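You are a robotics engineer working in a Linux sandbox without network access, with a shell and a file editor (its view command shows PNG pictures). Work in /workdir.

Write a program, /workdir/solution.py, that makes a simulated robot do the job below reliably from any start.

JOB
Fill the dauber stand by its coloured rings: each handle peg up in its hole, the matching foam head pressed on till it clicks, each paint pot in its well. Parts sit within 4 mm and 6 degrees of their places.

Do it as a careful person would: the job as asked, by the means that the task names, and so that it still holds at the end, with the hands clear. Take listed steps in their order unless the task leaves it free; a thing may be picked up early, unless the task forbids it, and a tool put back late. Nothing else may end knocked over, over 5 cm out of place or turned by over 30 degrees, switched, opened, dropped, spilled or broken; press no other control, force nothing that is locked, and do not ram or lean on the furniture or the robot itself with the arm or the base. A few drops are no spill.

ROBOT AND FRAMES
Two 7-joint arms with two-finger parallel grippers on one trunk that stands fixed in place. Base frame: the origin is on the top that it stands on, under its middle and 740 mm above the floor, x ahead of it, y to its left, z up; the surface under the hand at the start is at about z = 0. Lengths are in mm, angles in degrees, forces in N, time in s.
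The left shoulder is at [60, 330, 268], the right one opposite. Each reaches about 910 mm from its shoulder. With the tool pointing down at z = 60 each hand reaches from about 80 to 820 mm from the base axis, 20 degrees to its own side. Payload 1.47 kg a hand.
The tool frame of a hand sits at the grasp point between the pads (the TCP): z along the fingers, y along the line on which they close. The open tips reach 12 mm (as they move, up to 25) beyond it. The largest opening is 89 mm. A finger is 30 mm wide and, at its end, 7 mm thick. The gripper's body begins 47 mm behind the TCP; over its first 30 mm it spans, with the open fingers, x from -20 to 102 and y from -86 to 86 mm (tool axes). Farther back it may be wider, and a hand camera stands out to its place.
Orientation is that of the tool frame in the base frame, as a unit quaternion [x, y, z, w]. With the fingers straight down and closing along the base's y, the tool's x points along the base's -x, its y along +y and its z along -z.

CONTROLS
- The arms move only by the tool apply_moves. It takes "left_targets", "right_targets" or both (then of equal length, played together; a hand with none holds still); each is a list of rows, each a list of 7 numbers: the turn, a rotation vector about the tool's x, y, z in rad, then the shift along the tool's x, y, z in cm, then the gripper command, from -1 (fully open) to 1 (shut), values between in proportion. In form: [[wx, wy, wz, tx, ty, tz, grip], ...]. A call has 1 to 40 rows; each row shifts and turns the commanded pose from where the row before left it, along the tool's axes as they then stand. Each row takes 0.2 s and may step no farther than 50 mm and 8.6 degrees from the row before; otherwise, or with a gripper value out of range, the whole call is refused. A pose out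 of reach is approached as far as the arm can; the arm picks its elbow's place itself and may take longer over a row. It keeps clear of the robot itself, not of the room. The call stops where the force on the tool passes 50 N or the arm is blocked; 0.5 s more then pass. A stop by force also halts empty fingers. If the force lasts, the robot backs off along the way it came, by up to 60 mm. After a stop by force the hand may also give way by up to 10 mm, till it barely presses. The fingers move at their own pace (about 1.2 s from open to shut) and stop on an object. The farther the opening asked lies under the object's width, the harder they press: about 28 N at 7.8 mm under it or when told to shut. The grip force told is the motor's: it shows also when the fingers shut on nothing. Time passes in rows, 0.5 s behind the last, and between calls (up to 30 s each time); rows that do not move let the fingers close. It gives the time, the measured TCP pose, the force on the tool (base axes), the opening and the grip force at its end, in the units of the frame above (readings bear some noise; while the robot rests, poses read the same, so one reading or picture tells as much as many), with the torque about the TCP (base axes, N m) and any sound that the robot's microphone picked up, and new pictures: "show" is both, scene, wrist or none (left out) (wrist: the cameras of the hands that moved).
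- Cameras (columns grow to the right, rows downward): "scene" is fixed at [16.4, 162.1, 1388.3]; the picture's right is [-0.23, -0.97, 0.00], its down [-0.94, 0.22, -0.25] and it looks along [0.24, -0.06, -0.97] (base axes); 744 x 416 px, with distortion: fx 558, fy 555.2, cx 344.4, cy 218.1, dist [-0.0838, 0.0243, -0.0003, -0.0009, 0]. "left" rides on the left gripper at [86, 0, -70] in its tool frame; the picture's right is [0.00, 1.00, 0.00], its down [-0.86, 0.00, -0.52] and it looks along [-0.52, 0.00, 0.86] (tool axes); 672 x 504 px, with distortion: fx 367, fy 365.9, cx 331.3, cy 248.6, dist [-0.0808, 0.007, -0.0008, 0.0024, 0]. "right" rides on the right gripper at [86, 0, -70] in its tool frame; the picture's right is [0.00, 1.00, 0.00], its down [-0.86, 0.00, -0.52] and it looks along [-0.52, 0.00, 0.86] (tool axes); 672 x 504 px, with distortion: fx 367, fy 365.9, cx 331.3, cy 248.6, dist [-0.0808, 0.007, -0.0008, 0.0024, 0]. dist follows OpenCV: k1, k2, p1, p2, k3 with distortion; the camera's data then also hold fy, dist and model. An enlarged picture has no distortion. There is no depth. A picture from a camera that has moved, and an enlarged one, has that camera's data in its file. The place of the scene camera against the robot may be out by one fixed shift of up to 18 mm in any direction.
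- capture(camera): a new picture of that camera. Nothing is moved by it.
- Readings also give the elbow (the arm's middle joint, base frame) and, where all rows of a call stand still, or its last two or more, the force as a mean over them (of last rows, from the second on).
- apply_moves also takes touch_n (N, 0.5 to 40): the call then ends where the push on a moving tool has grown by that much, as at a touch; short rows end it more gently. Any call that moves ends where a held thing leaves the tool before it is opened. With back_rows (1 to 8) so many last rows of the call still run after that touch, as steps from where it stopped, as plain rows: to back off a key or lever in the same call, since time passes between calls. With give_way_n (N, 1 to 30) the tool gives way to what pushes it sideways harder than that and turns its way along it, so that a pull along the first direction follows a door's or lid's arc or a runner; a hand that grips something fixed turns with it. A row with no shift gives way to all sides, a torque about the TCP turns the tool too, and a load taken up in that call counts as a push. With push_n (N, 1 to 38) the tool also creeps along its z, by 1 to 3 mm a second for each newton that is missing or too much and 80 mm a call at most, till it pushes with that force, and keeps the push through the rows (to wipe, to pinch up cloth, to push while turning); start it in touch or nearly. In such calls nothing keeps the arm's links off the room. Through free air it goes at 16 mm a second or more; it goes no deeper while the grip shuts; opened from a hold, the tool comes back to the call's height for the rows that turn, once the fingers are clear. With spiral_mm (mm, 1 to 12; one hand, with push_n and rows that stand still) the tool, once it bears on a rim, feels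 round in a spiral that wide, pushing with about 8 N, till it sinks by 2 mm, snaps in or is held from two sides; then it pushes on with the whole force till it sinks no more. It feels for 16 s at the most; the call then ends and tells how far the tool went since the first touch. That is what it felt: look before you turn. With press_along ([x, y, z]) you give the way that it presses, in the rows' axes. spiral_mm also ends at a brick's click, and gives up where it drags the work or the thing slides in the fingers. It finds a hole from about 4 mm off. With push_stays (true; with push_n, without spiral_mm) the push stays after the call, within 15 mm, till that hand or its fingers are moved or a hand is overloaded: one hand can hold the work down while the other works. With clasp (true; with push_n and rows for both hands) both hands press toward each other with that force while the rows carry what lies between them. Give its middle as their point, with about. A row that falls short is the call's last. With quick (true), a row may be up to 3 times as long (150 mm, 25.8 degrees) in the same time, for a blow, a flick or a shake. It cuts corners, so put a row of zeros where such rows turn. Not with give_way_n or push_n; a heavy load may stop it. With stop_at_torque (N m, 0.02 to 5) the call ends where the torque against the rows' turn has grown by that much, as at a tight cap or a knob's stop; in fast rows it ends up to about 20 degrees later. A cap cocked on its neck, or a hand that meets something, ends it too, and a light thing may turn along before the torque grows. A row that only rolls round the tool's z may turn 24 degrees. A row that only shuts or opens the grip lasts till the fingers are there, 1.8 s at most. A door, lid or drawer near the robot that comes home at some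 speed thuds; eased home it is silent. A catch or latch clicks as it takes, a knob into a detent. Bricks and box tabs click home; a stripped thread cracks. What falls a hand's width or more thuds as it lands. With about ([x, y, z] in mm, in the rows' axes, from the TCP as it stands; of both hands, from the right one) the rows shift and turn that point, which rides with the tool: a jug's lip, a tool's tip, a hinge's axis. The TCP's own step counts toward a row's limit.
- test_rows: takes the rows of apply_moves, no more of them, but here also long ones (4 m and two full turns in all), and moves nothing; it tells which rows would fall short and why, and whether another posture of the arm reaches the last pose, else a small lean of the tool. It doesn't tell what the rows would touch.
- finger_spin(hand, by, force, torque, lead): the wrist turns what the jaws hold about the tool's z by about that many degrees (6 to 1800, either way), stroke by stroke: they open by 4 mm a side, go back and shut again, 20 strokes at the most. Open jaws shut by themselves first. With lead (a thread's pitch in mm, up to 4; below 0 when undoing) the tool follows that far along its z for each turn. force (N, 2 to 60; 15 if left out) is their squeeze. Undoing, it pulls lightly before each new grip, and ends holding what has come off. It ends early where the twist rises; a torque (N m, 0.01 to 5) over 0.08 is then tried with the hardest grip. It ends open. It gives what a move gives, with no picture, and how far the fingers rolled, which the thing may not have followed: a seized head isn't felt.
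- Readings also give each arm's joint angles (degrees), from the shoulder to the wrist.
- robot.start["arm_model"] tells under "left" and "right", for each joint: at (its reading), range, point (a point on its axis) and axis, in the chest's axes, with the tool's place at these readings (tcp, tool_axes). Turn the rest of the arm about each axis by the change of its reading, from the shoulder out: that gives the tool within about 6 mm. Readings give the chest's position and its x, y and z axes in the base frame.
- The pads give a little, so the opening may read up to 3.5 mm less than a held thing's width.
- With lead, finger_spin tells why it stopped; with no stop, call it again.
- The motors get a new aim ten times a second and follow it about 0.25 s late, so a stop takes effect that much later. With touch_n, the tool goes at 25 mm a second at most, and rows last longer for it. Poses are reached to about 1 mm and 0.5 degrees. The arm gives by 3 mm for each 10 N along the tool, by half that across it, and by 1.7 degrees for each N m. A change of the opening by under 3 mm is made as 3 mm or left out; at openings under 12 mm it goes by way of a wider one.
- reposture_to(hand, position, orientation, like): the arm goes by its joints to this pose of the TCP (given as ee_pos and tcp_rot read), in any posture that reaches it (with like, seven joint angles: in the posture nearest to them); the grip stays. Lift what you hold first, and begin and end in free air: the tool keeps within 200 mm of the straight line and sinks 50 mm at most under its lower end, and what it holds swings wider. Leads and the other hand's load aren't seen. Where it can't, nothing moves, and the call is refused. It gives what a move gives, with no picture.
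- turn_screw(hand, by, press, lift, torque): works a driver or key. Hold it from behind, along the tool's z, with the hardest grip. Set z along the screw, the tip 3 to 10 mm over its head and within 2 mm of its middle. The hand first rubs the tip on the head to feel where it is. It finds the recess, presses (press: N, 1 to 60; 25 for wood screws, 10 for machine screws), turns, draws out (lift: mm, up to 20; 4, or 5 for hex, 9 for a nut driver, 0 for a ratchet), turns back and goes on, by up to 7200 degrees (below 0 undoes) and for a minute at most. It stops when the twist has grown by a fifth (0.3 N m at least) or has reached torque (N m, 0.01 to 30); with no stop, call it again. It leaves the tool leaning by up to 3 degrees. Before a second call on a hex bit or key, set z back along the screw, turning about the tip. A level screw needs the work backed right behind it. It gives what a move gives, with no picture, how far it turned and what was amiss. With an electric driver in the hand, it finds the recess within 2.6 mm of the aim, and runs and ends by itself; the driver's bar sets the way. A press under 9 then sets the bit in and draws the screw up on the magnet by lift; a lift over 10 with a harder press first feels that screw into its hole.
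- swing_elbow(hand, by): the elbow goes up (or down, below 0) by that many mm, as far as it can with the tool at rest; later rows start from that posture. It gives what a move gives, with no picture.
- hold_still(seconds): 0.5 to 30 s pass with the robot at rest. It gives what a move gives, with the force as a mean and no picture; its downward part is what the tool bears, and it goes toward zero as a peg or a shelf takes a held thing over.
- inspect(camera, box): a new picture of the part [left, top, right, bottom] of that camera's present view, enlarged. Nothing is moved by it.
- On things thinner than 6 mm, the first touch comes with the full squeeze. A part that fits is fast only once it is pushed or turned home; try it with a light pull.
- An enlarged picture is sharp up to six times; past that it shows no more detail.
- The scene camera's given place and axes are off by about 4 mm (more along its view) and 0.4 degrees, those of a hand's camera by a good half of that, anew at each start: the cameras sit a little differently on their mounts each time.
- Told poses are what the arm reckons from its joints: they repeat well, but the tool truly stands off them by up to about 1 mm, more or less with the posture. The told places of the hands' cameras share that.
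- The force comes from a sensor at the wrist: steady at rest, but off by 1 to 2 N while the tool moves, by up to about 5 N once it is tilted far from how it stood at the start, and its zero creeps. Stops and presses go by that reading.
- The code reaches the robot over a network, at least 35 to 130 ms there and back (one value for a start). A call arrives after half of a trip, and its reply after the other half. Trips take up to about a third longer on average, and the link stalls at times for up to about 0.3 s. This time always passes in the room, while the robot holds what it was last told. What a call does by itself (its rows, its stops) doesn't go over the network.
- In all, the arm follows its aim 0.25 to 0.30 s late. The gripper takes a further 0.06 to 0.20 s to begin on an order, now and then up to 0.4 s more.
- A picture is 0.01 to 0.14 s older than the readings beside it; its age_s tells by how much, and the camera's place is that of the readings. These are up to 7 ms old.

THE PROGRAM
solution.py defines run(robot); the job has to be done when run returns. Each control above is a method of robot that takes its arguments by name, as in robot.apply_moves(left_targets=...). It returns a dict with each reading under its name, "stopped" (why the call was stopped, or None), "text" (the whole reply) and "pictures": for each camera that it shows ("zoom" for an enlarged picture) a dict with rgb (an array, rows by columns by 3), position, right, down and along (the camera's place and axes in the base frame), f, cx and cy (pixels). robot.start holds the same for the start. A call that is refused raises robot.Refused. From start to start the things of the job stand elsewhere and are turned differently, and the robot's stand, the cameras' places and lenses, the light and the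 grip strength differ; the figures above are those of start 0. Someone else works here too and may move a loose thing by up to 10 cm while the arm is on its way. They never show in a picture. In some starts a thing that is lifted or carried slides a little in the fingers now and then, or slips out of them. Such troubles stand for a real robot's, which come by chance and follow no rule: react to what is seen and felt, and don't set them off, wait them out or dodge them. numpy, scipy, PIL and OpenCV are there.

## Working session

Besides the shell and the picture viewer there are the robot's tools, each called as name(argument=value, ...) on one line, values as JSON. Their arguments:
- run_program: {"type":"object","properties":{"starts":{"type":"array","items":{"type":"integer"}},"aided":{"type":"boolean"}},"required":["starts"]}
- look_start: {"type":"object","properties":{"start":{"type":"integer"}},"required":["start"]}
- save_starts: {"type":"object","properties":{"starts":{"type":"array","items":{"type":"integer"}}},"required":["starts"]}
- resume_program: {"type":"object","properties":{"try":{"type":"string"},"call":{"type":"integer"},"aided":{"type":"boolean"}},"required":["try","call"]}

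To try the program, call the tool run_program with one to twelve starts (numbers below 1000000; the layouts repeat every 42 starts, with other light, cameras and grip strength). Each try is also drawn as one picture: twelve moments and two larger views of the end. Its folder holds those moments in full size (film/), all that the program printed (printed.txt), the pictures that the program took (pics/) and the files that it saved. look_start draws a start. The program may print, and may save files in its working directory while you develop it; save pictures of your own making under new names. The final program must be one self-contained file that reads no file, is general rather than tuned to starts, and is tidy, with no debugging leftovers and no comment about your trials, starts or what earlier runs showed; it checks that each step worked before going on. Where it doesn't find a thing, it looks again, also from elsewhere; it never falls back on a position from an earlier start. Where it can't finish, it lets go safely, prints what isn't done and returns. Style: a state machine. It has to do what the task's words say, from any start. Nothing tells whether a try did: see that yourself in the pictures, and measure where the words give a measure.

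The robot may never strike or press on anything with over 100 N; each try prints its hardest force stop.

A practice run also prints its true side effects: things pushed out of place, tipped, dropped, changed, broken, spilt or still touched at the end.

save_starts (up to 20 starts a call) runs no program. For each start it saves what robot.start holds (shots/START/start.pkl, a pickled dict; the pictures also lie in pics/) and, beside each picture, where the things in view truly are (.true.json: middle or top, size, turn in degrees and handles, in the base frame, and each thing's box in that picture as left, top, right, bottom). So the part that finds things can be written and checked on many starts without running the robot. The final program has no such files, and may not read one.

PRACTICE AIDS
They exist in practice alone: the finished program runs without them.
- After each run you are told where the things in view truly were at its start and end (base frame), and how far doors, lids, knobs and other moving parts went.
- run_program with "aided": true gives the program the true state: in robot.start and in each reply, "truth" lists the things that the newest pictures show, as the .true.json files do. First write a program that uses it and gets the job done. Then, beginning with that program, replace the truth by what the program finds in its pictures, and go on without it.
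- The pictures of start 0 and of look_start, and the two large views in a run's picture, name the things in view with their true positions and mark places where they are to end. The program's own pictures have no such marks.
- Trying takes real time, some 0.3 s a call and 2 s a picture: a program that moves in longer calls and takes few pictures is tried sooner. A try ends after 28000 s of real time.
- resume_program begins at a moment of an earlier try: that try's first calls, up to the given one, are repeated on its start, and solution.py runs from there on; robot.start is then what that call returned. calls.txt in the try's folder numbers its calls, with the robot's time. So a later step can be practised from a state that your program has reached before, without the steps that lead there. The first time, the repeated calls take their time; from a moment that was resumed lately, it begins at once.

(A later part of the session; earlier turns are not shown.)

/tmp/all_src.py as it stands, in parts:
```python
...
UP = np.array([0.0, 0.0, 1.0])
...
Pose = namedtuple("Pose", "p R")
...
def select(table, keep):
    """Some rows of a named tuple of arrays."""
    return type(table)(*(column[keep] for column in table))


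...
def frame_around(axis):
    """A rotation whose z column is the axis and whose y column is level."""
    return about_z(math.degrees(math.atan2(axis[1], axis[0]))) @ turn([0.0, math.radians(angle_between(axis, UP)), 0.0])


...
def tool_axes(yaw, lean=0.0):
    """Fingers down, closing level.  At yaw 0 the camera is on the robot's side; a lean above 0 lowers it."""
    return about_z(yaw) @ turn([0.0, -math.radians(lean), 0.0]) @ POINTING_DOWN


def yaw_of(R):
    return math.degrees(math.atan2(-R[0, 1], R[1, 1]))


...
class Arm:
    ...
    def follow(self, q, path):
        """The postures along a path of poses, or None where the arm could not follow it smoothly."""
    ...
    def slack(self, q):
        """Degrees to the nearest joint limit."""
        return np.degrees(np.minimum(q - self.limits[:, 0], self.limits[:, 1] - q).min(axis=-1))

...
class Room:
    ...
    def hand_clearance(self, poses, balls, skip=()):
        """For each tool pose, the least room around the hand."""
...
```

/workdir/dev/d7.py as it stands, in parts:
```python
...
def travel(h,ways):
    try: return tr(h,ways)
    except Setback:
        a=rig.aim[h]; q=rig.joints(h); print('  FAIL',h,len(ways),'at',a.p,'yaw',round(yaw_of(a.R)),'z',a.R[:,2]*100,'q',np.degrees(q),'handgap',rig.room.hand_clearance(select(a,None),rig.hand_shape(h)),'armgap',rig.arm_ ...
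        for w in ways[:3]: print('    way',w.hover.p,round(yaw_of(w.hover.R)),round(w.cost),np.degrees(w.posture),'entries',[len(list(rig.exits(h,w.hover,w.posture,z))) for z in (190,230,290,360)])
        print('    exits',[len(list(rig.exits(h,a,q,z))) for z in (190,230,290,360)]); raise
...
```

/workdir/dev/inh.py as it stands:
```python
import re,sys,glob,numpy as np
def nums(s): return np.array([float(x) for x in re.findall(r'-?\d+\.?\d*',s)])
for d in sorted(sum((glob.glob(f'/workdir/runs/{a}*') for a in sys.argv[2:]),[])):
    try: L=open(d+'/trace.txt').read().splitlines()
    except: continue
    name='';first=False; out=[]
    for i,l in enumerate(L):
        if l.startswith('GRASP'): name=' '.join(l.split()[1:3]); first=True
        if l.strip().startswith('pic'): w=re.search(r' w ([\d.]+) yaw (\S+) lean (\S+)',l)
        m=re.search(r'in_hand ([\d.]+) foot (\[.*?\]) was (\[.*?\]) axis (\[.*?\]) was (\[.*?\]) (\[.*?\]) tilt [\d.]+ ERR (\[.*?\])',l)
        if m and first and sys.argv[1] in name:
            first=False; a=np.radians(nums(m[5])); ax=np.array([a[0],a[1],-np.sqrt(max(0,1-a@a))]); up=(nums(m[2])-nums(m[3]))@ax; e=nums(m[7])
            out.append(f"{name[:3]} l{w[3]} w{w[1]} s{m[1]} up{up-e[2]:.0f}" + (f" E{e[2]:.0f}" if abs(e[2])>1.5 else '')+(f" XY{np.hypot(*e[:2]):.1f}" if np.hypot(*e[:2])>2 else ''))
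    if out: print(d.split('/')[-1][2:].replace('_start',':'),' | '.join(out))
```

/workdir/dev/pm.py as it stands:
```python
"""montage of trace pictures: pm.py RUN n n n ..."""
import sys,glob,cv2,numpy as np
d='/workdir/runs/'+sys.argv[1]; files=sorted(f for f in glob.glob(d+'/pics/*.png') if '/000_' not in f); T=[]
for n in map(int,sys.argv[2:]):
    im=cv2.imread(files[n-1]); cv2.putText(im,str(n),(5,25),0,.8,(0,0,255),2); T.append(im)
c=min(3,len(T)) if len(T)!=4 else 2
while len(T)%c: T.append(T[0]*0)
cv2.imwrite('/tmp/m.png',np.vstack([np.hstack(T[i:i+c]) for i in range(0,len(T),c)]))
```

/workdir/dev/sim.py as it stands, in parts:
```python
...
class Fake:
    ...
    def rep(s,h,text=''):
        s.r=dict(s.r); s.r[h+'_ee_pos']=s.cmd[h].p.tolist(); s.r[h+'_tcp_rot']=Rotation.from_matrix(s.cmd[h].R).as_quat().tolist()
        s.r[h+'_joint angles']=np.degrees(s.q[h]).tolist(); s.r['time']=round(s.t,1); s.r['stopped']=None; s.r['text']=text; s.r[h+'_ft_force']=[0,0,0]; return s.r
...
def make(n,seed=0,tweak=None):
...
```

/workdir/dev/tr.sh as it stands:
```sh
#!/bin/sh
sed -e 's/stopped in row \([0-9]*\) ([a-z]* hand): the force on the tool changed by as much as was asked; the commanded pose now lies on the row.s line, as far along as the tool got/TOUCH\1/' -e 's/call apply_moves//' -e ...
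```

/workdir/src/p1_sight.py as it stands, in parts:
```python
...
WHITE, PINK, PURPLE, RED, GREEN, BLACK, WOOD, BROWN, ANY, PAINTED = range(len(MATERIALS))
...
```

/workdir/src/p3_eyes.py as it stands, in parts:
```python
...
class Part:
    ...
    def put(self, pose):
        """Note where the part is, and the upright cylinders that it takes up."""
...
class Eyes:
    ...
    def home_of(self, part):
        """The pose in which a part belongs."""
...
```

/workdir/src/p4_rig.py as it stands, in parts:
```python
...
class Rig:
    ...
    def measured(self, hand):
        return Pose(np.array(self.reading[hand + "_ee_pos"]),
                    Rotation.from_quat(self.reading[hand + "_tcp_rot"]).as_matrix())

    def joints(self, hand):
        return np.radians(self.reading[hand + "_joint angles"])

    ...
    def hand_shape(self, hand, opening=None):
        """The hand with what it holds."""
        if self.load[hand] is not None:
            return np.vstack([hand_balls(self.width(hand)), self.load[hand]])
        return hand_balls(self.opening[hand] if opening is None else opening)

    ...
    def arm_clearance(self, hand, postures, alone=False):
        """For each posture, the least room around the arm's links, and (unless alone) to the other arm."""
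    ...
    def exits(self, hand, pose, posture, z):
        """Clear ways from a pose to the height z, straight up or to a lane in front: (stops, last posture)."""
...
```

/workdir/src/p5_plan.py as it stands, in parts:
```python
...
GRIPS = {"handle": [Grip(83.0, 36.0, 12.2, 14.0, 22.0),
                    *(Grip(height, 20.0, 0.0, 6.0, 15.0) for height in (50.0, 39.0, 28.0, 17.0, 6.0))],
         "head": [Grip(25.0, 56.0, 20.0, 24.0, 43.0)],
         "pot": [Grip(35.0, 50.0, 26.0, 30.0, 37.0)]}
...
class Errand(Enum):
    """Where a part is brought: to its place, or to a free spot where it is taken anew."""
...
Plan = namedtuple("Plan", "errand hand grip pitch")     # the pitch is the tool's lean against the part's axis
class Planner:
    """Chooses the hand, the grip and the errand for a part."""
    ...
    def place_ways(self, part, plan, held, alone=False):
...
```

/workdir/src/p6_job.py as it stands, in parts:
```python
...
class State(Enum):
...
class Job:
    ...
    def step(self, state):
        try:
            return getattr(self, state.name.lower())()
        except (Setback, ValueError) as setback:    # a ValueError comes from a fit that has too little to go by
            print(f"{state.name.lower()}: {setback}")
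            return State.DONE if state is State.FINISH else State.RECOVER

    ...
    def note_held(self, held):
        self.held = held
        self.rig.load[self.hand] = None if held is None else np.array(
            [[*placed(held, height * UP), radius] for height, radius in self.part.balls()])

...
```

```bash
cd /workdir && echo == 43; grep -n -e "white head" -e ">>" runs/021_start43/trace.txt | dev/tr.sh | cut -c1-160 | head -40;  grep -B14 -A10 "stopped on its way" runs/021_start43/trace.txt | dev/tr.sh | cut -c1-260; echo == 48; grep -B6 -A6 "no way" runs/021_start48/trace.txt | dev/tr.sh | cut -c1-260; python dev/inh.py head 021
```

```text
== 43
25: seen white head 0.68 v1 [-67.1 449.7 20.2] tilt 88.2 ERR [-193.1 626.7 -0.8] /0
176:APPROACH white head t 278.0
181: >> the white head is not where it was seen
182:CHOOSE white head t 287.3
183:SEARCH white head t 287.3
186: at_home white head 0.00 share 0.00 [346.3 307.9 124.2] tilt 0.0 ERR [220.3 484.9 103.2] /0
189: at_home white head 0.00 share 0.00 [346.3 307.9 124.2] tilt 0.0 ERR [220.3 484.9 103.2] /0
192: at_home white head 0.00 share 0.00 [346.3 307.9 124.2] tilt 0.0 ERR [220.3 484.9 103.2] /0
194: at_home white head 0.09 share 0.74 [347.2 309.4 124.2] tilt 0.0 ERR [221.2 486.4 103.2] /0
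196: at_home white head 0.00 share 0.00 [346.3 307.9 124.2] tilt 0.0 ERR [220.3 484.9 103.2] /0
198: at_home white head 0.00 share 0.00 [346.3 307.9 124.2] tilt 0.0 ERR [220.3 484.9 103.2] /0
200: at_home white head 0.00 share 1.00 [346.5 309.2 124.2] tilt 0.1 ERR [220.5 486.2 103.2] /0
203: at_home white head 0.00 share 0.00 [346.3 307.9 124.2] tilt 0.0 ERR [220.3 484.9 103.2] /0
205: at_home white head 0.00 share 0.00 [346.3 307.9 124.2] tilt 0.0 ERR [220.3 484.9 103.2] /0
207: seen white head 0.48 v1 [191.8 66.6 22.3] tilt 167.4 ERR [ 65.8 243.6 1.3] /0
209:CHOOSE white head t 353.1
210:APPROACH white head t 353.1
214: >> the white head is not where it was seen
215:CHOOSE white head t 365.4
216:SEARCH white head t 365.4
218: at_home white head 0.00 share 0.00 [346.3 307.9 124.2] tilt 0.0 ERR [220.3 484.9 103.2] /0
220: at_home white head 0.00 share 0.00 [346.3 307.9 124.2] tilt 0.0 ERR [220.3 484.9 103.2] /0
222: at_home white head 0.00 share 0.00 [346.3 307.9 124.2] tilt 0.0 ERR [220.3 484.9 103.2] /0
224: at_home white head 0.09 share 0.74 [348.7 306.6 124.2] tilt 0.0 ERR [222.7 483.6 103.2] /0
226: at_home white head 0.00 share 0.00 [346.3 307.9 124.2] tilt 0.0 ERR [220.3 484.9 103.2] /0
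228: at_home white head 0.00 share 0.00 [346.3 307.9 124.2] tilt 0.0 ERR [220.3 484.9 103.2] /0
230: at_home white head 0.00 share 1.00 [345.8 309.5 124.2] tilt 0.0 ERR [219.8 486.5 103.2] /0
232: at_home white head 0.00 share 0.00 [346.3 307.9 124.2] tilt 0.0 ERR [220.3 484.9 103.2] /0
234: at_home white head 0.00 share 0.00 [346.3 307.9 124.2] tilt 0.0 ERR [220.3 484.9 103.2] /0
236: at_home white head 0.00 share 0.00 [346.3 307.9 124.2] tilt 0.0 ERR [220.3 484.9 103.2] /0
238: at_home white head 0.00 share 0.00 [346.3 307.9 124.2] tilt 0.0 ERR [220.3 484.9 103.2] /0
240: at_home white head 0.00 share 0.00 [346.3 307.9 124.2] tilt 0.0 ERR [220.3 484.9 103.2] /0
242: at_home white head 0.00 share 0.00 [346.3 307.9 124.2] tilt 0.0 ERR [220.3 484.9 103.2] /0
244: seen white head 0.72 v1 [ 126.8 -176.8 21.2] tilt 0.0 ERR [0.8 0.2 0.2] /0
246:CHOOSE white head t 439.5
247:APPROACH white head t 439.5
251:GRASP white head t 452.6
252:CARRY white head t 460.1
253:ALIGN white head t 464.5
258:INSERT white head t 465.3
 sink_to [ 0.2 0.5 -0.6] t 613.0
 {'touch_n': 5.0} t 615.1 stopped: TOUCH8 [] z [289.8 308. 60.1] w 33.7 F [0.0, -0.2, 0.9]
 pic 82 right [289.7, 308.2, 113.7] w 49.6 yaw 15 lean 18 track 0.5 0.00
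 at_home white pot 0.85 share 0.82 [291.9 309.1 37.4] tilt 0.1 ERR [-0.1 1.1 -0.6] /0
APPROACH pink pot t 618.3
 plan right pitch 24.0 HOME at 35.0
 pic 83 right [465.9, 304.4, 117.7] w 49.6 yaw 90 lean 24 track 0.8 0.24
 examine True 0.80 pot v3 [464.6 336.1 31.5] tilt 0.2 ERR [-0.4 0.1 -0.5] /0
 {} t 651.2 stopped: None ['right hand out of reach, approached as far as the arm can: row 3 (row 3: the arm would meet the other arm; short by 5.0 mm and 6.0 degrees)'] z [295.7 234.8 217.8] w 33.7 F [-0.2, 0.0, -0.3]
 >> carry: the right arm was stopped on its way: out of reach
 !! SETBACK
RECOVER pink pot t 651.2
 test_rows [287.8 244.9 90.9] right hand would fall short: row 3 (row 3: the arm would meet the other arm; short by 13.0 mm and 1.0 degrees; no clear posture reaches the last pose from here; it does with the tool turned by [-14.0, 0.0, -6.0] degrees about the 
 test_rows [287.8 244.9 90.9] right hand would fall short: row 1, 2 (row 1: the arm would meet the other arm; short by 6.0 mm and 6.0 degrees; no clear posture reaches the last pose from here; it does with the tool turned by [-14.0, 0.0, -6.0] degrees about th
 test_rows [287.8 244.9 90.9] right hand would fall short: row 8 (row 8: the arm would meet the other arm; short by 5.0 mm and 1.0 degrees; no clear posture reaches the last pose from here; it does with the tool turned by [-14.0, 0.0, -6.0] degrees about the b
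 test_rows [287.8 244.9 90.9] right hand would fall short: row 7, 8, 9, 10, 11 (row 7: the arm would meet the other arm; short by 2.0 mm and 4.0 degrees; no clear posture reaches the last pose from here; it does with the tool turned by [-14.0, 0.0, -6.0] degre
 test_rows [287.8 244.9 90.9] right hand would fall short: row 8 (row 8: the arm would meet the other arm; short by 5.0 mm and 1.0 degrees; no clear posture reaches the last pose from here; it does with the tool turned by [-14.0, 0.0, -6.0] degrees about the b
 test_rows [287.8 244.9 90.9] right hand would fall short: row 10 (row 10: the arm would meet the other arm; short by 20.0 mm and 3.0 degrees; no clear posture reaches the last pose from here; it does with the tool turned by [-14.0, 0.0, -6.0] degrees about th
 test_rows [287.8 244.9 90.9] right hand would fall short: row 13 (row 13: the arm would meet the other arm; short by 5.0 mm and 1.0 degrees; no clear posture reaches the last pose from here; it does with the tool turned by [-14.0, 0.0, -6.0] degrees about the
== 48
 pic 29 left [348.8, -83.8, 163.5] w 35.9 yaw -165 lean 12 track 0.2 0.11
 at_home red handle 0.61 share 0.67 [346.3 -83.9 65. ] tilt 0.5 ERR [-0.7 0.1 -0. ] /0
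APPROACH white head t 234.6
 plan left pitch -55.0 STANDING at 25.0
 >> approach: no way for the left hand
 !! SETBACK
RECOVER white head t 238.9
APPROACH green head t 238.9
 plan right pitch 0.0 HOME at 25.0
 pic 30 right [337.3, -240.7, 112.4] w 55.9 yaw -150 lean 0 track 3.3 0.36
1:43 gre l0 w40.1 s0.74 up1 | pur l24 w40.1 s0.78 up1 | red l12 w40.1 s0.75 up1 | whi l-0 w40.1 s0.81 up0 | pin l-0 w40.1 s0.86 up1
1:48 gre l-0 w40.0 s0.78 up1 | red l19 w40.0 s0.80 up2 | pin l-0 w39.7 s0.83 up1 | pur l24 w39.7 s0.74 up1 | whi l-62 w28.1 s0.61 up-1 | whi l-0 w40.5 s0.77 up1
1:52 gre l-0 w40.1 s0.87 up2 | pin l-0 w40.1 s0.86 up2 | pur l18 w28.8 s0.74 up1 | whi l24 w29.3 s0.63 up1 | red l35 w29.5 s0.76 up-0 XY2.0 | red l-62 w28.8 s0.96 up2 | red l-0 w40.1 s0.88 up1
1:55 gre l0 w40.0 s0.89 up1 | red l18 w40.0 s0.79 up1 | pur l24 w39.6 s0.62 up1 | pin l-0 w28.0 s0.63 up4 | whi l12 w40.4 s0.67 up2
1:59 gre l0 w40.0 s0.79 up1 | red l18 w40.0 s0.78 up2 | pin l1 w28.0 s0.75 up3 | pur l12 w28.0 s0.79 up3 | whi l-55 w28.8 s0.50 up-1 | whi l-0 w40.0 s0.78 up1
1:64 gre l0 w40.0 s0.79 up1 | pin l-0 w40.3 s0.78 up1 | red l-45 w29.1 s0.44 up1 | red l-62 w29.1 s0.93 up0 | red l-0 w40.0 s0.84 up1 | whi l18 w39.7 s0.65 up1 | pur l24 w40.0 s0.72 up1
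```

```bash
cd /workdir && grep -A62 "pic 67 right" runs/021_start59/trace.txt | dev/tr.sh | cut -c1-200; grep -A30 "stopped on its way" runs/021_start43/trace.txt | dev/tr.sh | cut -c1-130 | tail -22; sed -n 176,182p runs/021_start43/trace.txt| dev/tr.sh | cut -c1-160;sed -n 205,214p runs/021_start43/trace.txt| dev/tr.sh | cut -c1-160; grep "pic" runs/021_start43/trace.txt | head -14| dev/tr.sh | cut -c1-100; python dev/pm.py 021_start59 65 66 67
```

```text
 pic 67 right [285.3, 8.8, 108.9] w 33.2 yaw 0 lean 25 track 0.5 0.26
 in_hand 0.88 foot [21.2 -0.1 58.5] was [21.5 -0.2 58.2] axis [-23.4 0.1] was [-24.5 0.1] [290.6 8.8 69.4] tilt 1.1 ERR [-0.4 -0.2 0.4] /1
 track_stand True [317.22, -119.23] 0.00
 sink_to [-0.1 -0.4 -0.4] t 621.0
 {'touch_n': 5.0} t 622.4 stopped: TOUCH4 [] z [286.9 8. 86. ] w 33.2 F [0.8, 0.8, 0.0]
 sink_to [-0.4 0.3 -0.6] t 625.3
 {'touch_n': 5.0} t 626.8 stopped: TOUCH4 [] z [287.8 9.7 87.4] w 33.2 F [0.6, 0.2, 0.5]
 sink_to [-0.1 -0.1 0.4] t 629.7
 {'touch_n': 5.0} t 631.1 stopped: TOUCH4 [] z [286.8 9.8 87. ] w 33.2 F [0.6, 0.3, 0.7]
 sink_to [-0.2 -0.5 0. ] t 634.1
 {'touch_n': 5.0} t 635.5 stopped: TOUCH4 [] z [286.3 9.1 86.8] w 33.2 F [0.9, 0.0, 0.8]
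 sink_to [-0.5 -0.3 0.2] t 638.5
 {'touch_n': 5.0} t 640.0 stopped: TOUCH5 [] z [285.1 8.2 86.9] w 33.2 F [1.5, 0.7, 0.6]
 sink_to [ 0.1 -0.7 0.1] t 643.0
 {'touch_n': 5.0} t 645.1 stopped: TOUCH8 [] z [286.7 7.5 76.9] w 33.2 F [0.5, 1.6, 1.5]
 pic 68 right [286.3, 6.8, 130.6] w 50.0 yaw 1 lean 24 track 0.9 0.36
 at_home white pot 0.79 share 0.82 [291.2 8. 37.4] tilt 0.2 ERR [ 0.2 0. -0.6] /0
INSPECT t 648.5
 pic 69 right [234.1, -119.5, 254.3] w 88.8 yaw -0 lean 4 track 1.1 0.38
 pic 70 right [359.7, -47.4, 254.7] w 88.8 yaw -120 lean 4 track 1.1 0.46
 track_stand True [317.78, -119.57] 0.09
 at_home white handle 0.64 share 0.33 [346.3 8.3 65. ] tilt 0.6 ERR [0.3 0.3 0. ] /0
 at_home white handle 0.00 share 0.00 [346.6 8.5 65. ] tilt 0.0 ERR [0.6 0.5 0. ] /0
 at_home pink handle 0.35 share 0.33 [346.5 -55.6 65. ] tilt 0.3 ERR [0.5 0.4 0. ] /0
 at_home pink handle 0.13 share 0.16 [346.8 -55.7 65. ] tilt 0.3 ERR [0.8 0.3 0. ] /0
 at_home purple handle 0.47 share 0.28 [ 347.2 -119.7 65. ] tilt 0.8 ERR [1.2 0.3 0. ] /0
 at_home purple handle 0.36 share 0.24 [ 346.6 -119.8 65. ] tilt 0.5 ERR [0.6 0.2 0. ] /0
 at_home red handle 0.47 share 0.27 [ 347.2 -183.9 65. ] tilt 0.8 ERR [0.2 0.1 0. ] /0
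 at_home red handle 0.00 share 0.16 [ 346.9 -183.5 65. ] tilt 0.0 ERR [-0.1 0.5 0. ] /0
 at_home green handle 0.56 share 0.33 [ 347.4 -247.7 65. ] tilt 0.7 ERR [ 0.4 -0.7 0. ] /0
 at_home green handle 0.00 share 0.00 [ 347. -247.5 65. ] tilt 0.0 ERR [-0. -0.5 0. ] /0
 at_home white head 0.73 share 0.67 [346.6 8.5 124.3] tilt 0.2 ERR [0.6 0.5 0.3] /0
 at_home white head 0.83 share 1.00 [346.8 8.5 124.2] tilt 0.1 ERR [0.8 0.5 0.2] /0
 at_home pink head 0.86 share 1.00 [346.5 -55.8 124.2] tilt 0.1 ERR [0.5 0.2 0.2] /1
 at_home pink head 0.74 share 1.00 [346.7 -55.4 124.3] tilt 0.1 ERR [0.7 0.6 0.3] /1
 at_home purple head 0.94 share 1.00 [ 346.2 -119.9 124.1] tilt 0.1 ERR [0.2 0.1 0.1] /0
 at_home purple head 0.85 share 1.00 [ 346.7 -119.5 124.2] tilt 0.2 ERR [0.7 0.5 0.2] /0
 at_home red head 0.93 share 1.00 [ 346.5 -183.8 124. ] tilt 0.1 ERR [-0.5 0.2 0. ] /0
 at_home red head 0.92 share 0.89 [ 346.7 -183.7 124.1] tilt 0.1 ERR [-0.3 0.3 0.1] /0
 at_home green head 0.90 share 0.69 [ 346.5 -247.3 124.2] tilt 0.1 ERR [-0.5 -0.3 0.2] /0
 at_home green head 0.96 share 0.74 [ 347. -247.8 124.2] tilt 0.1 ERR [-0. -0.8 0.2] /0
 at_home white pot 0.81 share 0.80 [291.8 8. 37.4] tilt 0.1 ERR [ 0.8 0. -0.6] /0
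 at_home white pot 0.92 share 0.39 [291.9 7.6 37.5] tilt 0.0 ERR [ 0.9 -0.4 -0.5] /0
 at_home pink pot 0.78 share 0.82 [292. -55.5 37.5] tilt 0.2 ERR [ 0. -0.5 -0.5] /0
 at_home pink pot 0.66 share 0.82 [292.1 -55.5 37.5] tilt 0.1 ERR [ 0.1 -0.5 -0.5] /0
 at_home purple pot 0.84 share 0.82 [ 291.7 -119.3 37.5] tilt 0.2 ERR [-0.3 -0.3 -0.5] /0
 at_home purple pot 0.88 share 0.40 [ 292. -119.4 37.5] tilt 0.1 ERR [-0. -0.4 -0.5] /0
 at_home red pot 0.83 share 0.82 [ 291.9 -183.9 37.5] tilt 0.0 ERR [-0.1 0.1 -0.5] /0
 at_home red pot 0.43 share 0.41 [ 292.2 -184.4 37.5] tilt 0.0 ERR [ 0.2 -0.4 -0.5] /0
 at_home green pot 0.84 share 0.82 [ 291.9 -247.7 37.5] tilt 0.1 ERR [-0.1 0.3 -0.5] /0
 at_home green pot 0.54 share 0.47 [ 292.3 -248.3 37.5] tilt 0.0 ERR [ 0.3 -0.3 -0.5] /0
FINISH t 655.8
 >> The stand is filled.
END 660.7 cpu 59.474702225
 test_rows [287.8 244.9 90.9] right hand would fall short: row 10 (row 10: the arm would meet the other arm; short by 20.0 mm and 
 test_rows [287.8 244.9 90.9] right hand would fall short: row 13 (row 13: the arm would meet the other arm; short by 5.0 mm and 1
 test_rows [287.8 244.9 90.9] right hand would fall short: row 3, 4, 5, 6, 7 (row 3: the arm would meet the other arm; short by 4.
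 test_rows [287.8 244.9 90.9] right hand would fall short: row 10 (row 10: the arm would meet the other arm; short by 8.0 mm and 1
 test_rows [287.8 244.9 90.9] right hand would fall short: row 9, 10, 11, 12 (row 9: the arm would meet the other arm; short by 43
 test_rows [287.8 244.9 90.9] right hand would fall short: row 9 (row 9: the arm would meet the other arm; short by 5.0 mm and 1.0
 test_rows [287.8 244.9 90.9] right hand would fall short: row 11, 12, 13, 14, 15 (row 11: the arm would meet the other arm; short
 test_rows [287.8 244.9 90.9] right hand would fall short: row 15 (row 15: the arm would meet the other arm; short by 11.0 mm and 
 test_rows [287.8 244.9 90.9] right hand would fall short: row 6, 7, 8, 9, 10 (row 6: the arm would meet the other arm; short by 6
 test_rows [287.8 244.9 90.9] right hand would fall short: row 13 (row 13: the arm would meet the other arm; short by 21.0 mm and 
 test_rows [287.8 244.9 90.9] right hand would fall short: row 16 (row 16: the arm would meet the other arm; short by 22.0 mm and 
 test_rows [287.8 244.9 90.9] right hand would fall short: row 9, 10, 11, 12, 13 (row 9: the arm would meet the other arm; short b
 test_rows [287.8 244.9 90.9] right hand would fall short: row 10 (row 10: the arm would meet the other arm; short by 33.0 mm and 
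 test_rows [287.8 244.9 90.9] right hand would fall short: row 16 (row 16: the arm would meet the other arm; short by 16.0 mm and 
 test_rows [287.8 244.9 90.9] right hand would fall short: row 13, 14, 15, 16, 17 (row 13: the arm would meet the other arm; short
 test_rows [287.8 244.9 90.9] right hand would fall short: row 17 (row 17: the arm would meet the other arm; short by 38.0 mm and 
 test_rows [287.8 244.9 90.9] right hand would fall short: row 16, 17 (row 16: the arm would meet the other arm; short by 7.0 mm a
 test_rows [287.8 244.9 90.9] right hand would fall short: row 9, 10, 11, 12, 13 (row 9: the arm would meet the other arm; short b
 test_rows [287.8 244.9 90.9] right hand would fall short: row 18 (row 18: the arm would meet the other arm; short by 30.0 mm and 
 test_rows [287.8 244.9 90.9] right hand would fall short: row 12, 13, 14, 15, 16 (row 12: the arm would meet the other arm; short
 test_rows [287.8 244.9 90.9] right hand would fall short: row 5, 13 (row 5: the arm is stretched; short by 7.0 mm and 7.0 degrees
 test_rows [287.8 244.9 90.9] right hand would fall short: row 18 (row 18: the arm would meet the other arm; short by 16.0 mm and 
APPROACH white head t 278.0
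 plan left pitch 113.0 LYING at 25.0
 call reposture_to {'hand': 'left'} t 285.2 stopped: None [] z [-93.3 462.1 229.7] w 55.8 F [0.4, -0.4, -0.2]
 pic 39 left [-93.2, 462.4, 95.5] w 55.8 yaw -26 lean 25 track 0.2 0.17
 examine False 0.00 head v0 [-67.1 449.7 20.2] tilt 88.2 ERR [-193.1 626.7 -0.8] /0
 >> the white head is not where it was seen
 at_home white head 0.00 share 0.00 [346.3 307.9 124.2] tilt 0.0 ERR [220.3 484.9 103.2] /0
 pic 49 left [495.5, 81.2, 187.0] w 88.4 yaw -160 lean -9 track 2.9 0.25
 seen white head 0.48 v1 [191.8 66.6 22.3] tilt 167.4 ERR [ 65.8 243.6 1.3] /0
APPROACH white head t 353.1
 plan left pitch -124.0 LYING at 25.0
 pic 50 left [182.7, 11.8, 90.7] w 55.8 yaw 85 lean 44 track 1.0 0.27
 examine False 0.00 head v0 [191.8 66.6 22.3] tilt 167.4 ERR [ 65.8 243.6 1.3] /0
 >> the white head is not where it was seen
 pic 1 right [400.0, -219.8, 349.9] w 88.7 yaw 180 lean -14 track 0.2 0.18
 pic 2 left [399.4, 220.6, 350.0] w 88.7 yaw -180 lean -14 track 0.8 0.26
 pic 3 left [347.7, 179.8, 227.5] w 88.7 yaw 180 lean -11 track 0.6 0.16
 pic 4 left [329.0, 154.0, 227.1] w 88.7 yaw 110 lean -11 track 0.3 0.46
 pic 5 left [297.6, 162.3, 228.0] w 88.7 yaw 40 lean -11 track 0.7 0.24
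 pic 6 left [421.5, 481.0, 225.0] w 88.7 yaw 180 lean -9 track 1.0 0.40
 pic 7 left [367.1, 443.2, 224.5] w 88.7 yaw 71 lean -9 track 0.7 0.74
 pic 8 left [160.5, 141.4, 212.3] w 88.7 yaw 180 lean 4 track 3.3 0.33
 pic 9 right [345.1, 180.3, 227.6] w 88.7 yaw -180 lean -11 track 0.9 0.35
 pic 10 right [327.7, 206.2, 227.4] w 88.7 yaw -110 lean -11 track 0.4 0.29
 pic 11 right [296.3, 197.6, 226.7] w 88.7 yaw -40 lean -11 track 0.9 0.41
 pic 12 right [418.0, -120.7, 221.6] w 88.7 yaw -180 lean -9 track 1.0 0.49
 pic 13 right [367.3, -83.7, 222.3] w 88.7 yaw -70 lean -9 track 0.6 0.21
 pic 14 right [117.9, -140.9, 222.1] w 88.7 yaw -180 lean -9 track 0.6 0.05
```

```bash
cd /workdir && python dev/pm.py 021_start43 2 8 14 39 49 50
```

```text
(no output)
```

View /tmp/m.png

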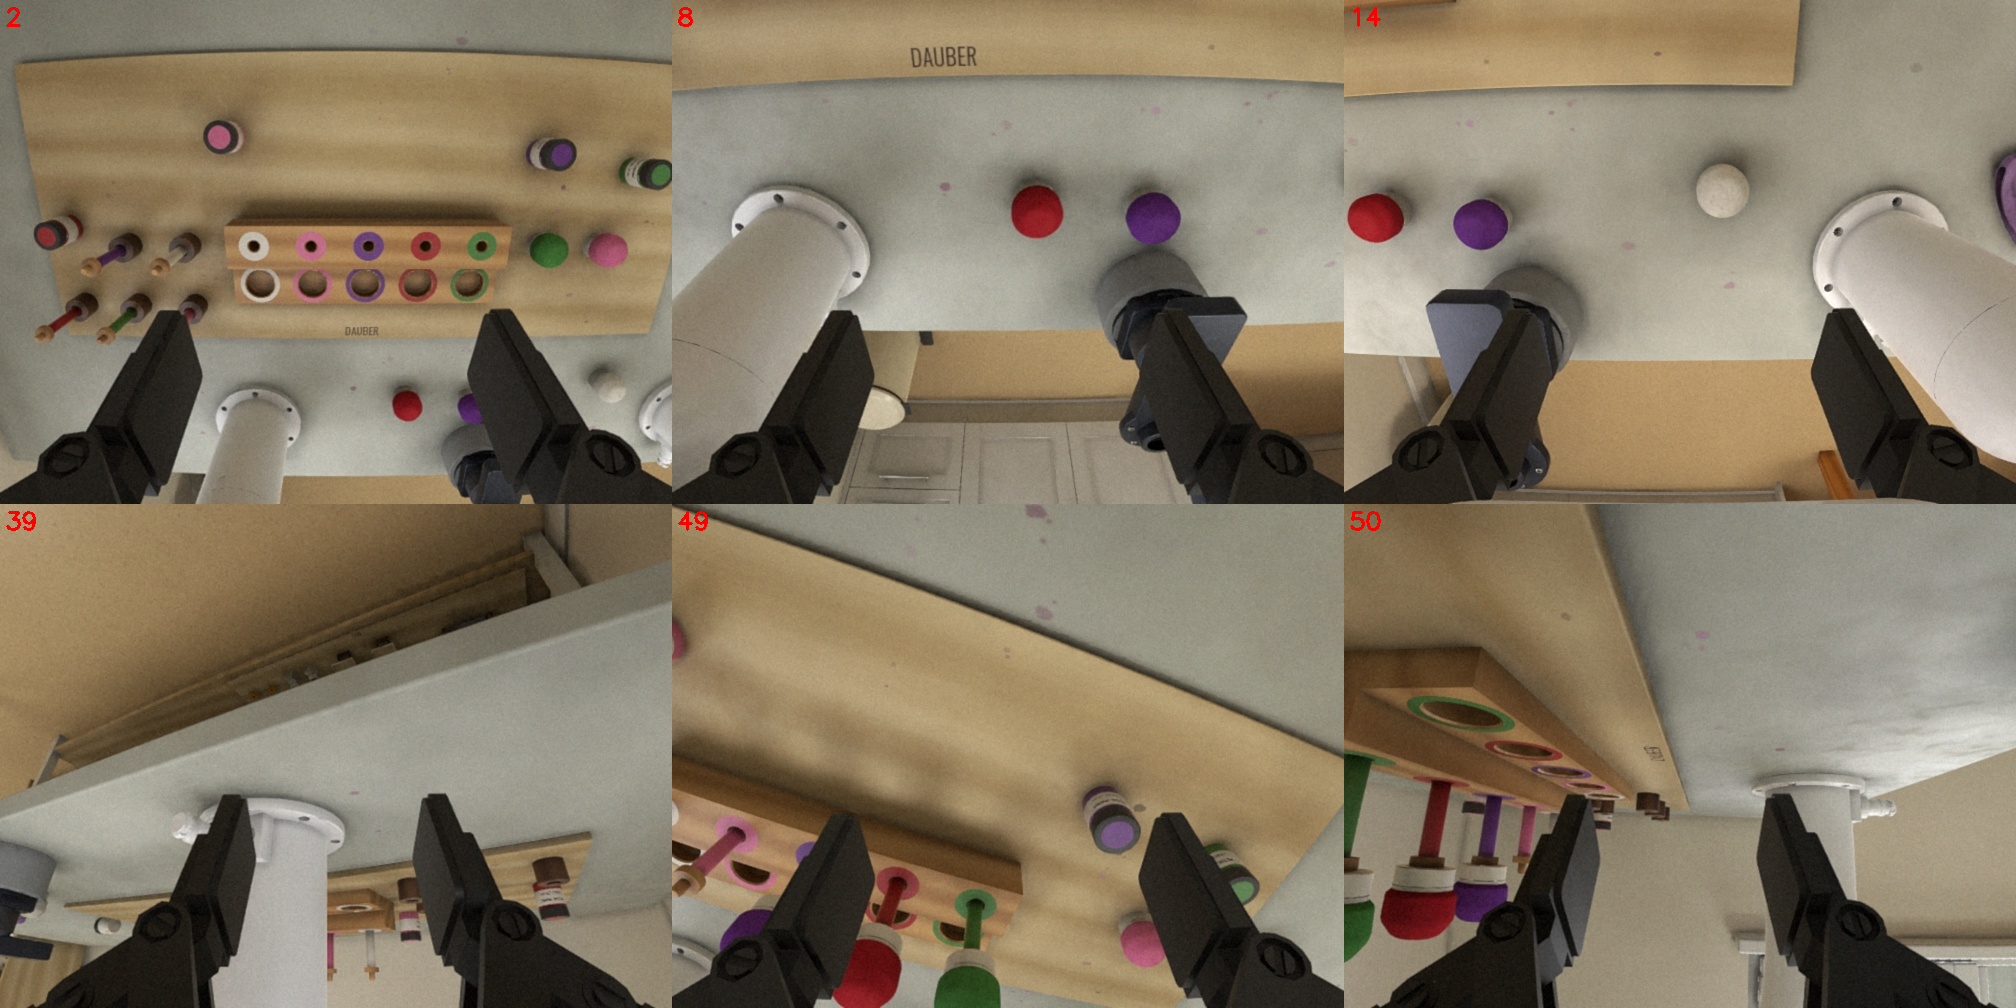

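```bash
cd /workdir && grep -n -E " 29[0-9]\.[0-9]| 30[01]\.[0-9]" runs/021_start52/calls.txt | cut -c1-150; head -3 runs/021_start52/calls.txt | cut -c1-200; grep -e "calibrate" -e "seen" runs/021_start52/trace.txt | head -18 | cut -c1-150
cat > solution.py <<'E'
def run(robot):
    print({k:v for k,v in robot.start.items() if k.startswith(('left','right')) })
E
```

```text
195:195 290.0 s apply_moves
196:196 291.3 s apply_moves
197:197 294.8 s apply_moves
198:198 296.2 s apply_moves
199:199 297.7 s apply_moves
200:200 301.1 s apply_moves
1 0.1 s test_rows
2 5.6 s apply_moves
3 6.5 s apply_moves
    calibrate True [316.84, -19.38] -0.21 mount [84.654, -0.624, -71.62] [0.1972, -0.0263, 0.0119] cast [0.0417, -0.0793] board [380.5, -21.8]
    calibrate True [317.45, -19.5] -0.12 mount [82.73, 0.308, -68.122] [-0.1433, 0.251, 0.0696] cast [0.0098, -0.058] board [378.8, -21.0]
      seen white handle 0.72 v3 [336.  198.   57.1] tilt 0.1 ERR [-1.  -0.   0.1] /0
      seen pink handle 0.73 v3 [254.  198.4  57. ] tilt 0.2 ERR [-1.   0.4  0. ] /0
      seen purple handle 0.68 v3 [336.2 274.   57.1] tilt 0.1 ERR [-0.8  0.   0.1] /0
      seen red handle 0.79 v3 [254.5 350.3  57. ] tilt 0.2 ERR [-0.5  0.3  0. ] /0
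      seen green handle 0.77 v3 [254.3 274.4  57. ] tilt 0.0 ERR [-0.7  0.4  0. ] /0
      seen white head 0.72 v3 [ 232.2 -384.7   30.2] tilt 0.1 ERR [-0.8  1.3  0.2] /0
      seen pink head 0.75 v3 [ 392.4 -305.9   30.2] tilt 0.1 ERR [-0.6  1.1  0.2] /0
      seen purple head 0.82 v3 [ 273.4 -298.8   30.2] tilt 0.1 ERR [-0.6  1.2  0.2] /0
      seen red head 0.84 v3 [ 130.2 -211.3   22.5] tilt 166.6 ERR [-0.8  1.7  1.5] /167
      seen green head 0.90 v3 [ 394.5 -226.9   30.1] tilt 0.0 ERR [-0.5  1.1  0.1] /0
      seen white pot 0.74 v3 [ 336.1 -389.2   31.4] tilt 0.1 ERR [-0.9  0.8 -0.6] /0
      seen pink pot 0.78 v3 [439.7 179.7  31.6] tilt 0.0 ERR [-1.3 -0.3 -0.4] /0
      seen purple pot 0.77 v3 [ 470.3 -144.2   31.7] tilt 0.2 ERR [-0.7  0.8 -0.3] /0
      seen red pot 0.77 v2 [373.5 365.9  31.5] tilt 0.2 ERR [-0.5 -0.1 -0.5] /0
      seen green pot 0.82 v3 [ 488.7 -243.2   31.3] tilt 0.1 ERR [-0.3  0.8 -0.7] /0
      seen red head 0.88 v0 [ 168.6 -166.8   23.5] tilt 165.6 ERR [4.6 5.2 2.5] /167
```

resume_program(try="021_start52", call=199)

```text
start 52: the program ran to its end; ended at 298 s after 0 calls; force stops 0; side effects: daub head red is still touched; picture: runs/022_start52/film.png
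truly, at the start (base frame, mm): white dauber handle middle [337.0, 198.0, 57.0], turned -90.0 degrees; white paint pot middle [337.0, -390.0, 32.0], turned -90.0 degrees; pink dauber handle middle [255.0, 198.0, 57.0], turned -90.0 degrees; pink paint pot middle [441.0, 180.0, 32.0], turned 116.0 degrees; purple dauber handle middle [337.0, 274.0, 57.0], turned -90.0 degrees; purple paint pot middle [471.0, -145.0, 32.0], turned 96.0 degrees; red dauber handle middle [255.0, 350.0, 57.0], turned -90.0 degrees; red paint pot middle [374.0, 366.0, 32.0], turned 48.0 degrees; green dauber handle middle [255.0, 274.0, 57.0], turned -90.0 degrees; green paint pot middle [489.0, -244.0, 32.0], turned -95.0 degrees; white foam head middle [233.0, -386.0, 30.0], turned -137.0 degrees; pink foam head middle [393.0, -307.0, 30.0], turned -26.0 degrees; purple foam head middle [274.0, -300.0, 30.0], turned -120.0 degrees; red foam head middle [131.0, -213.0, 21.0], turned 126.0 degrees; green foam head middle [395.0, -228.0, 30.0], turned -61.0 degrees; dauber stand middle [318.0, -20.0, 29.0], turned -90.0 degrees
truly, at the end (base frame, mm): white dauber handle middle [347.0, 108.0, 65.0], turned -105.0 degrees; white paint pot middle [337.0, -390.0, 32.0], turned -90.0 degrees; pink dauber handle middle [347.0, 44.0, 65.0], turned -165.0 degrees; pink paint pot middle [441.0, 180.0, 32.0], turned 116.0 degrees; purple dauber handle middle [347.0, -20.0, 65.0], turned 180.0 degrees; purple paint pot middle [471.0, -145.0, 32.0], turned 96.0 degrees; red paint pot middle [374.0, 366.0, 32.0], turned 48.0 degrees; green paint pot middle [489.0, -244.0, 32.0], turned -95.0 degrees; white foam head middle [233.0, -386.0, 30.0], turned -137.0 degrees; pink foam head middle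 [346.0, 44.0, 124.0], turned 34.0 degrees; purple foam head middle [274.0, -300.0, 30.0], turned -120.0 degrees; red foam head middle [167.0, -169.0, 59.0], turned 125.0 degrees; dauber stand middle [318.0, -20.0, 29.0], turned -90.0 degrees; dauber parts board middle [380.0, -20.0, 17.0], turned -90.0 degrees
{'left_ee_pos': [328.7, 376.4, 320.2], 'left_tcp_rot': [0.924, 0.383, -0.001, 0.0], 'left_ft_force': [0.1, -0.5, 0.1], 'left_ft_torque': [0.08, 0.01, -0.02], 'left_width': 88.8, 'left_grip_force': 0.0, 'left_joint angles': [-13.5, -40.8, 2.6, 136.5, 1.7, 84.4, 33.3], 'left_elbow': [-87.0, 292.0, 523.9], 'right_ee_pos': [173.4, -157.9, 78.2], 'right_tcp_rot': [-0.285, 0.832, -0.247, -0.406], 'right_ft_force': [0.9, -0.4, 0.1], 'right_ft_torque': [0.13, 0.02, -0.2], 'right_width': 29.3, 'right_grip_force': 20.6, 'right_joint angles': [49.6, 16.2, 3.9, 133.8, 1.9, 86.7, -165.1], 'right_elbow': [143.0, -227.0, 534.8], "right joints allow a turn about the tool's z of": [360.0, -10.0]}
```

```bash
cd /workdir/dev && cat > d8.py <<'E'
from sim import *
np.set_printoptions(precision=1,suppress=True,linewidth=200)
f,job=make(10); rig=job.rig; room=job.room; s=State.SURVEY
while s is not State.CHOOSE: s=job.step(s)
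for (k,c),p in room.parts.items():
    if k=='handle' or (k=='head' and c in(PINK,GREEN)): p.profile=k; p.put(job.eyes.home_of(p)); p.placed=True
for h,p,r,q in(('left',[328.7, 376.4, 320.2],[0.924, 0.383, -0.001, 0.0],[-13.5, -40.8, 2.6, 136.5, 1.7, 84.4, 33.3]),('right',[173.4, -157.9, 78.2],[-0.285, 0.832, -0.247, -0.406],[49.6, 16.2, 3.9, 133.8, 1.9, 86.7, -165.1])):
    f.q[h]=np.radians(q); f.cmd[h]=Pose(np.array(p),Rotation.from_quat(r).as_matrix()); rig.reading=f.rep(h); rig.aim[h]=rig.measured(h)
job.hand='right'; part=job.part=room.parts['head',RED]; part.pillars=[]; rig.opening['right']=20; rig.reading['right_width']=29.3; g=GRIPS['head'][0]
job.plan=Plan(Errand.LYING,'right',g,134.)
ax=tool_axes(0,134).T@UP; R=frame_around(ax); job.note_held(Pose(Planner.PAD+[0,0,3]-25*ax,R))
h='right'; a=rig.aim[h]; q=rig.joints(h); arm=rig.arms[h]
print('hand',room.hand_clearance(select(a,None),rig.hand_shape(h)),'arm',rig.arm_clearance(h,q[None]),'limits',np.degrees(arm.limits).T,'slack',arm.slack(q))
ways=job.planner.place_ways(part,job.plan,job.held); print(len(ways))
for w in ways: print(w.hover.p,yaw_of(w.hover.R),np.degrees(w.posture),w.cost)
for z in (78,123,178,230,290,360): print(z,len(list(rig.exits(h,a,q,z))))
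path=rig.path(a,[(Pose(a.p+150*UP,a.R),0)],15); ps=arm.follow(q,path); print(np.degrees(ps) if ps is not None else None,room.hand_clearance(path,rig.hand_shape(h)),ps is not None and rig.arm_clearance(h,ps))
try: print(rig.travel(h,ways))
except Setback as e: print(e)
E
OMP_NUM_THREADS=1 python d8.py
```

```text
hand [26.4] arm [3.3] limits [[-175. -116. -175.   -3. -175.  -95. -175.]
 [ 175.  118.  175.  181.  175.  178.  175.]] slack 9.90000000000002
6
[522.7 -14.7  73.6] 119.99999999999999 [25.  36.5 -7.4 99.  53.4 68.4 47.1] 33.89338178951766
[522.7  20.3  73.6] 119.99999999999999 [26.6 38.3 -5.4 96.  53.8 66.6 50.2] 35.164276843463924
[522.7 -49.7  73.6] 119.99999999999999 [ 23.1  35.   -9.3 101.3  52.5  70.3  44.2] 36.75918041048193
[488.8  21.2  73.6] 135.0 [29.8 40.1 -7.7 92.3 47.8 75.8 43.8] 42.002255353268694
[523.8 -13.8  73.6] 135.0 [24.3 43.8 -7.1 85.7 44.9 80.1 43.1] 44.50569690352292
[488.8  56.2  73.6] 135.0 [31.1 42.6 -5.6 88.2 48.1 74.7 47.3] 45.867587612549954
78 1
123 1
178 1
230 1
290 2
360 2
[[  49.5   13.9    3.9  133.8    2.1   89.1 -165.2]
 [  49.5   11.8    3.9  133.5    2.2   91.5 -165.2]
 [  49.4    9.7    4.   133.1    2.2   93.9 -165.2]
 [  49.4    7.8    4.   132.5    2.3   96.4 -165.2]
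 [  49.4    6.     4.   131.9    2.4   98.9 -165.2]
 [  49.3    4.3    4.   131.1    2.5  101.4 -165.2]
 [  49.3    2.7    4.   130.2    2.5  103.8 -165.1]
 [  49.3    1.2    4.   129.1    2.6  106.3 -165.1]
 [  49.3   -0.1    3.9  128.     2.7  108.8 -165.1]
 [  49.2   -1.3    3.9  126.7    2.7  111.3 -165.1]] [32.4 40.5 50.2 61.1 69.7 75.4 75.6 74.4 78.5 83.6] [ 14.   25.9  38.8  52.1  51.8  66.8  81.8  96.8 111.8 126.8]
Way(goal=Pose(p=array([522.7, -14.7,  38.6]), R=array([[ 0.4, -0.9, -0.4],
       [-0.6, -0.5,  0.6],
       [-0.7,  0. , -0.7]])), hover=Pose(p=array([522.7, -14.7,  73.6]), R=array([[ 0.4, -0.9, -0.4],
       [-0.6, -0.5,  0.6],
       [-0.7,  0. , -0.7]])), posture=array([ 0.4,  0.6, -0.1,  1.7,  0.9,  1.2,  0.8]), cost=np.float64(33.89338178951766))
```

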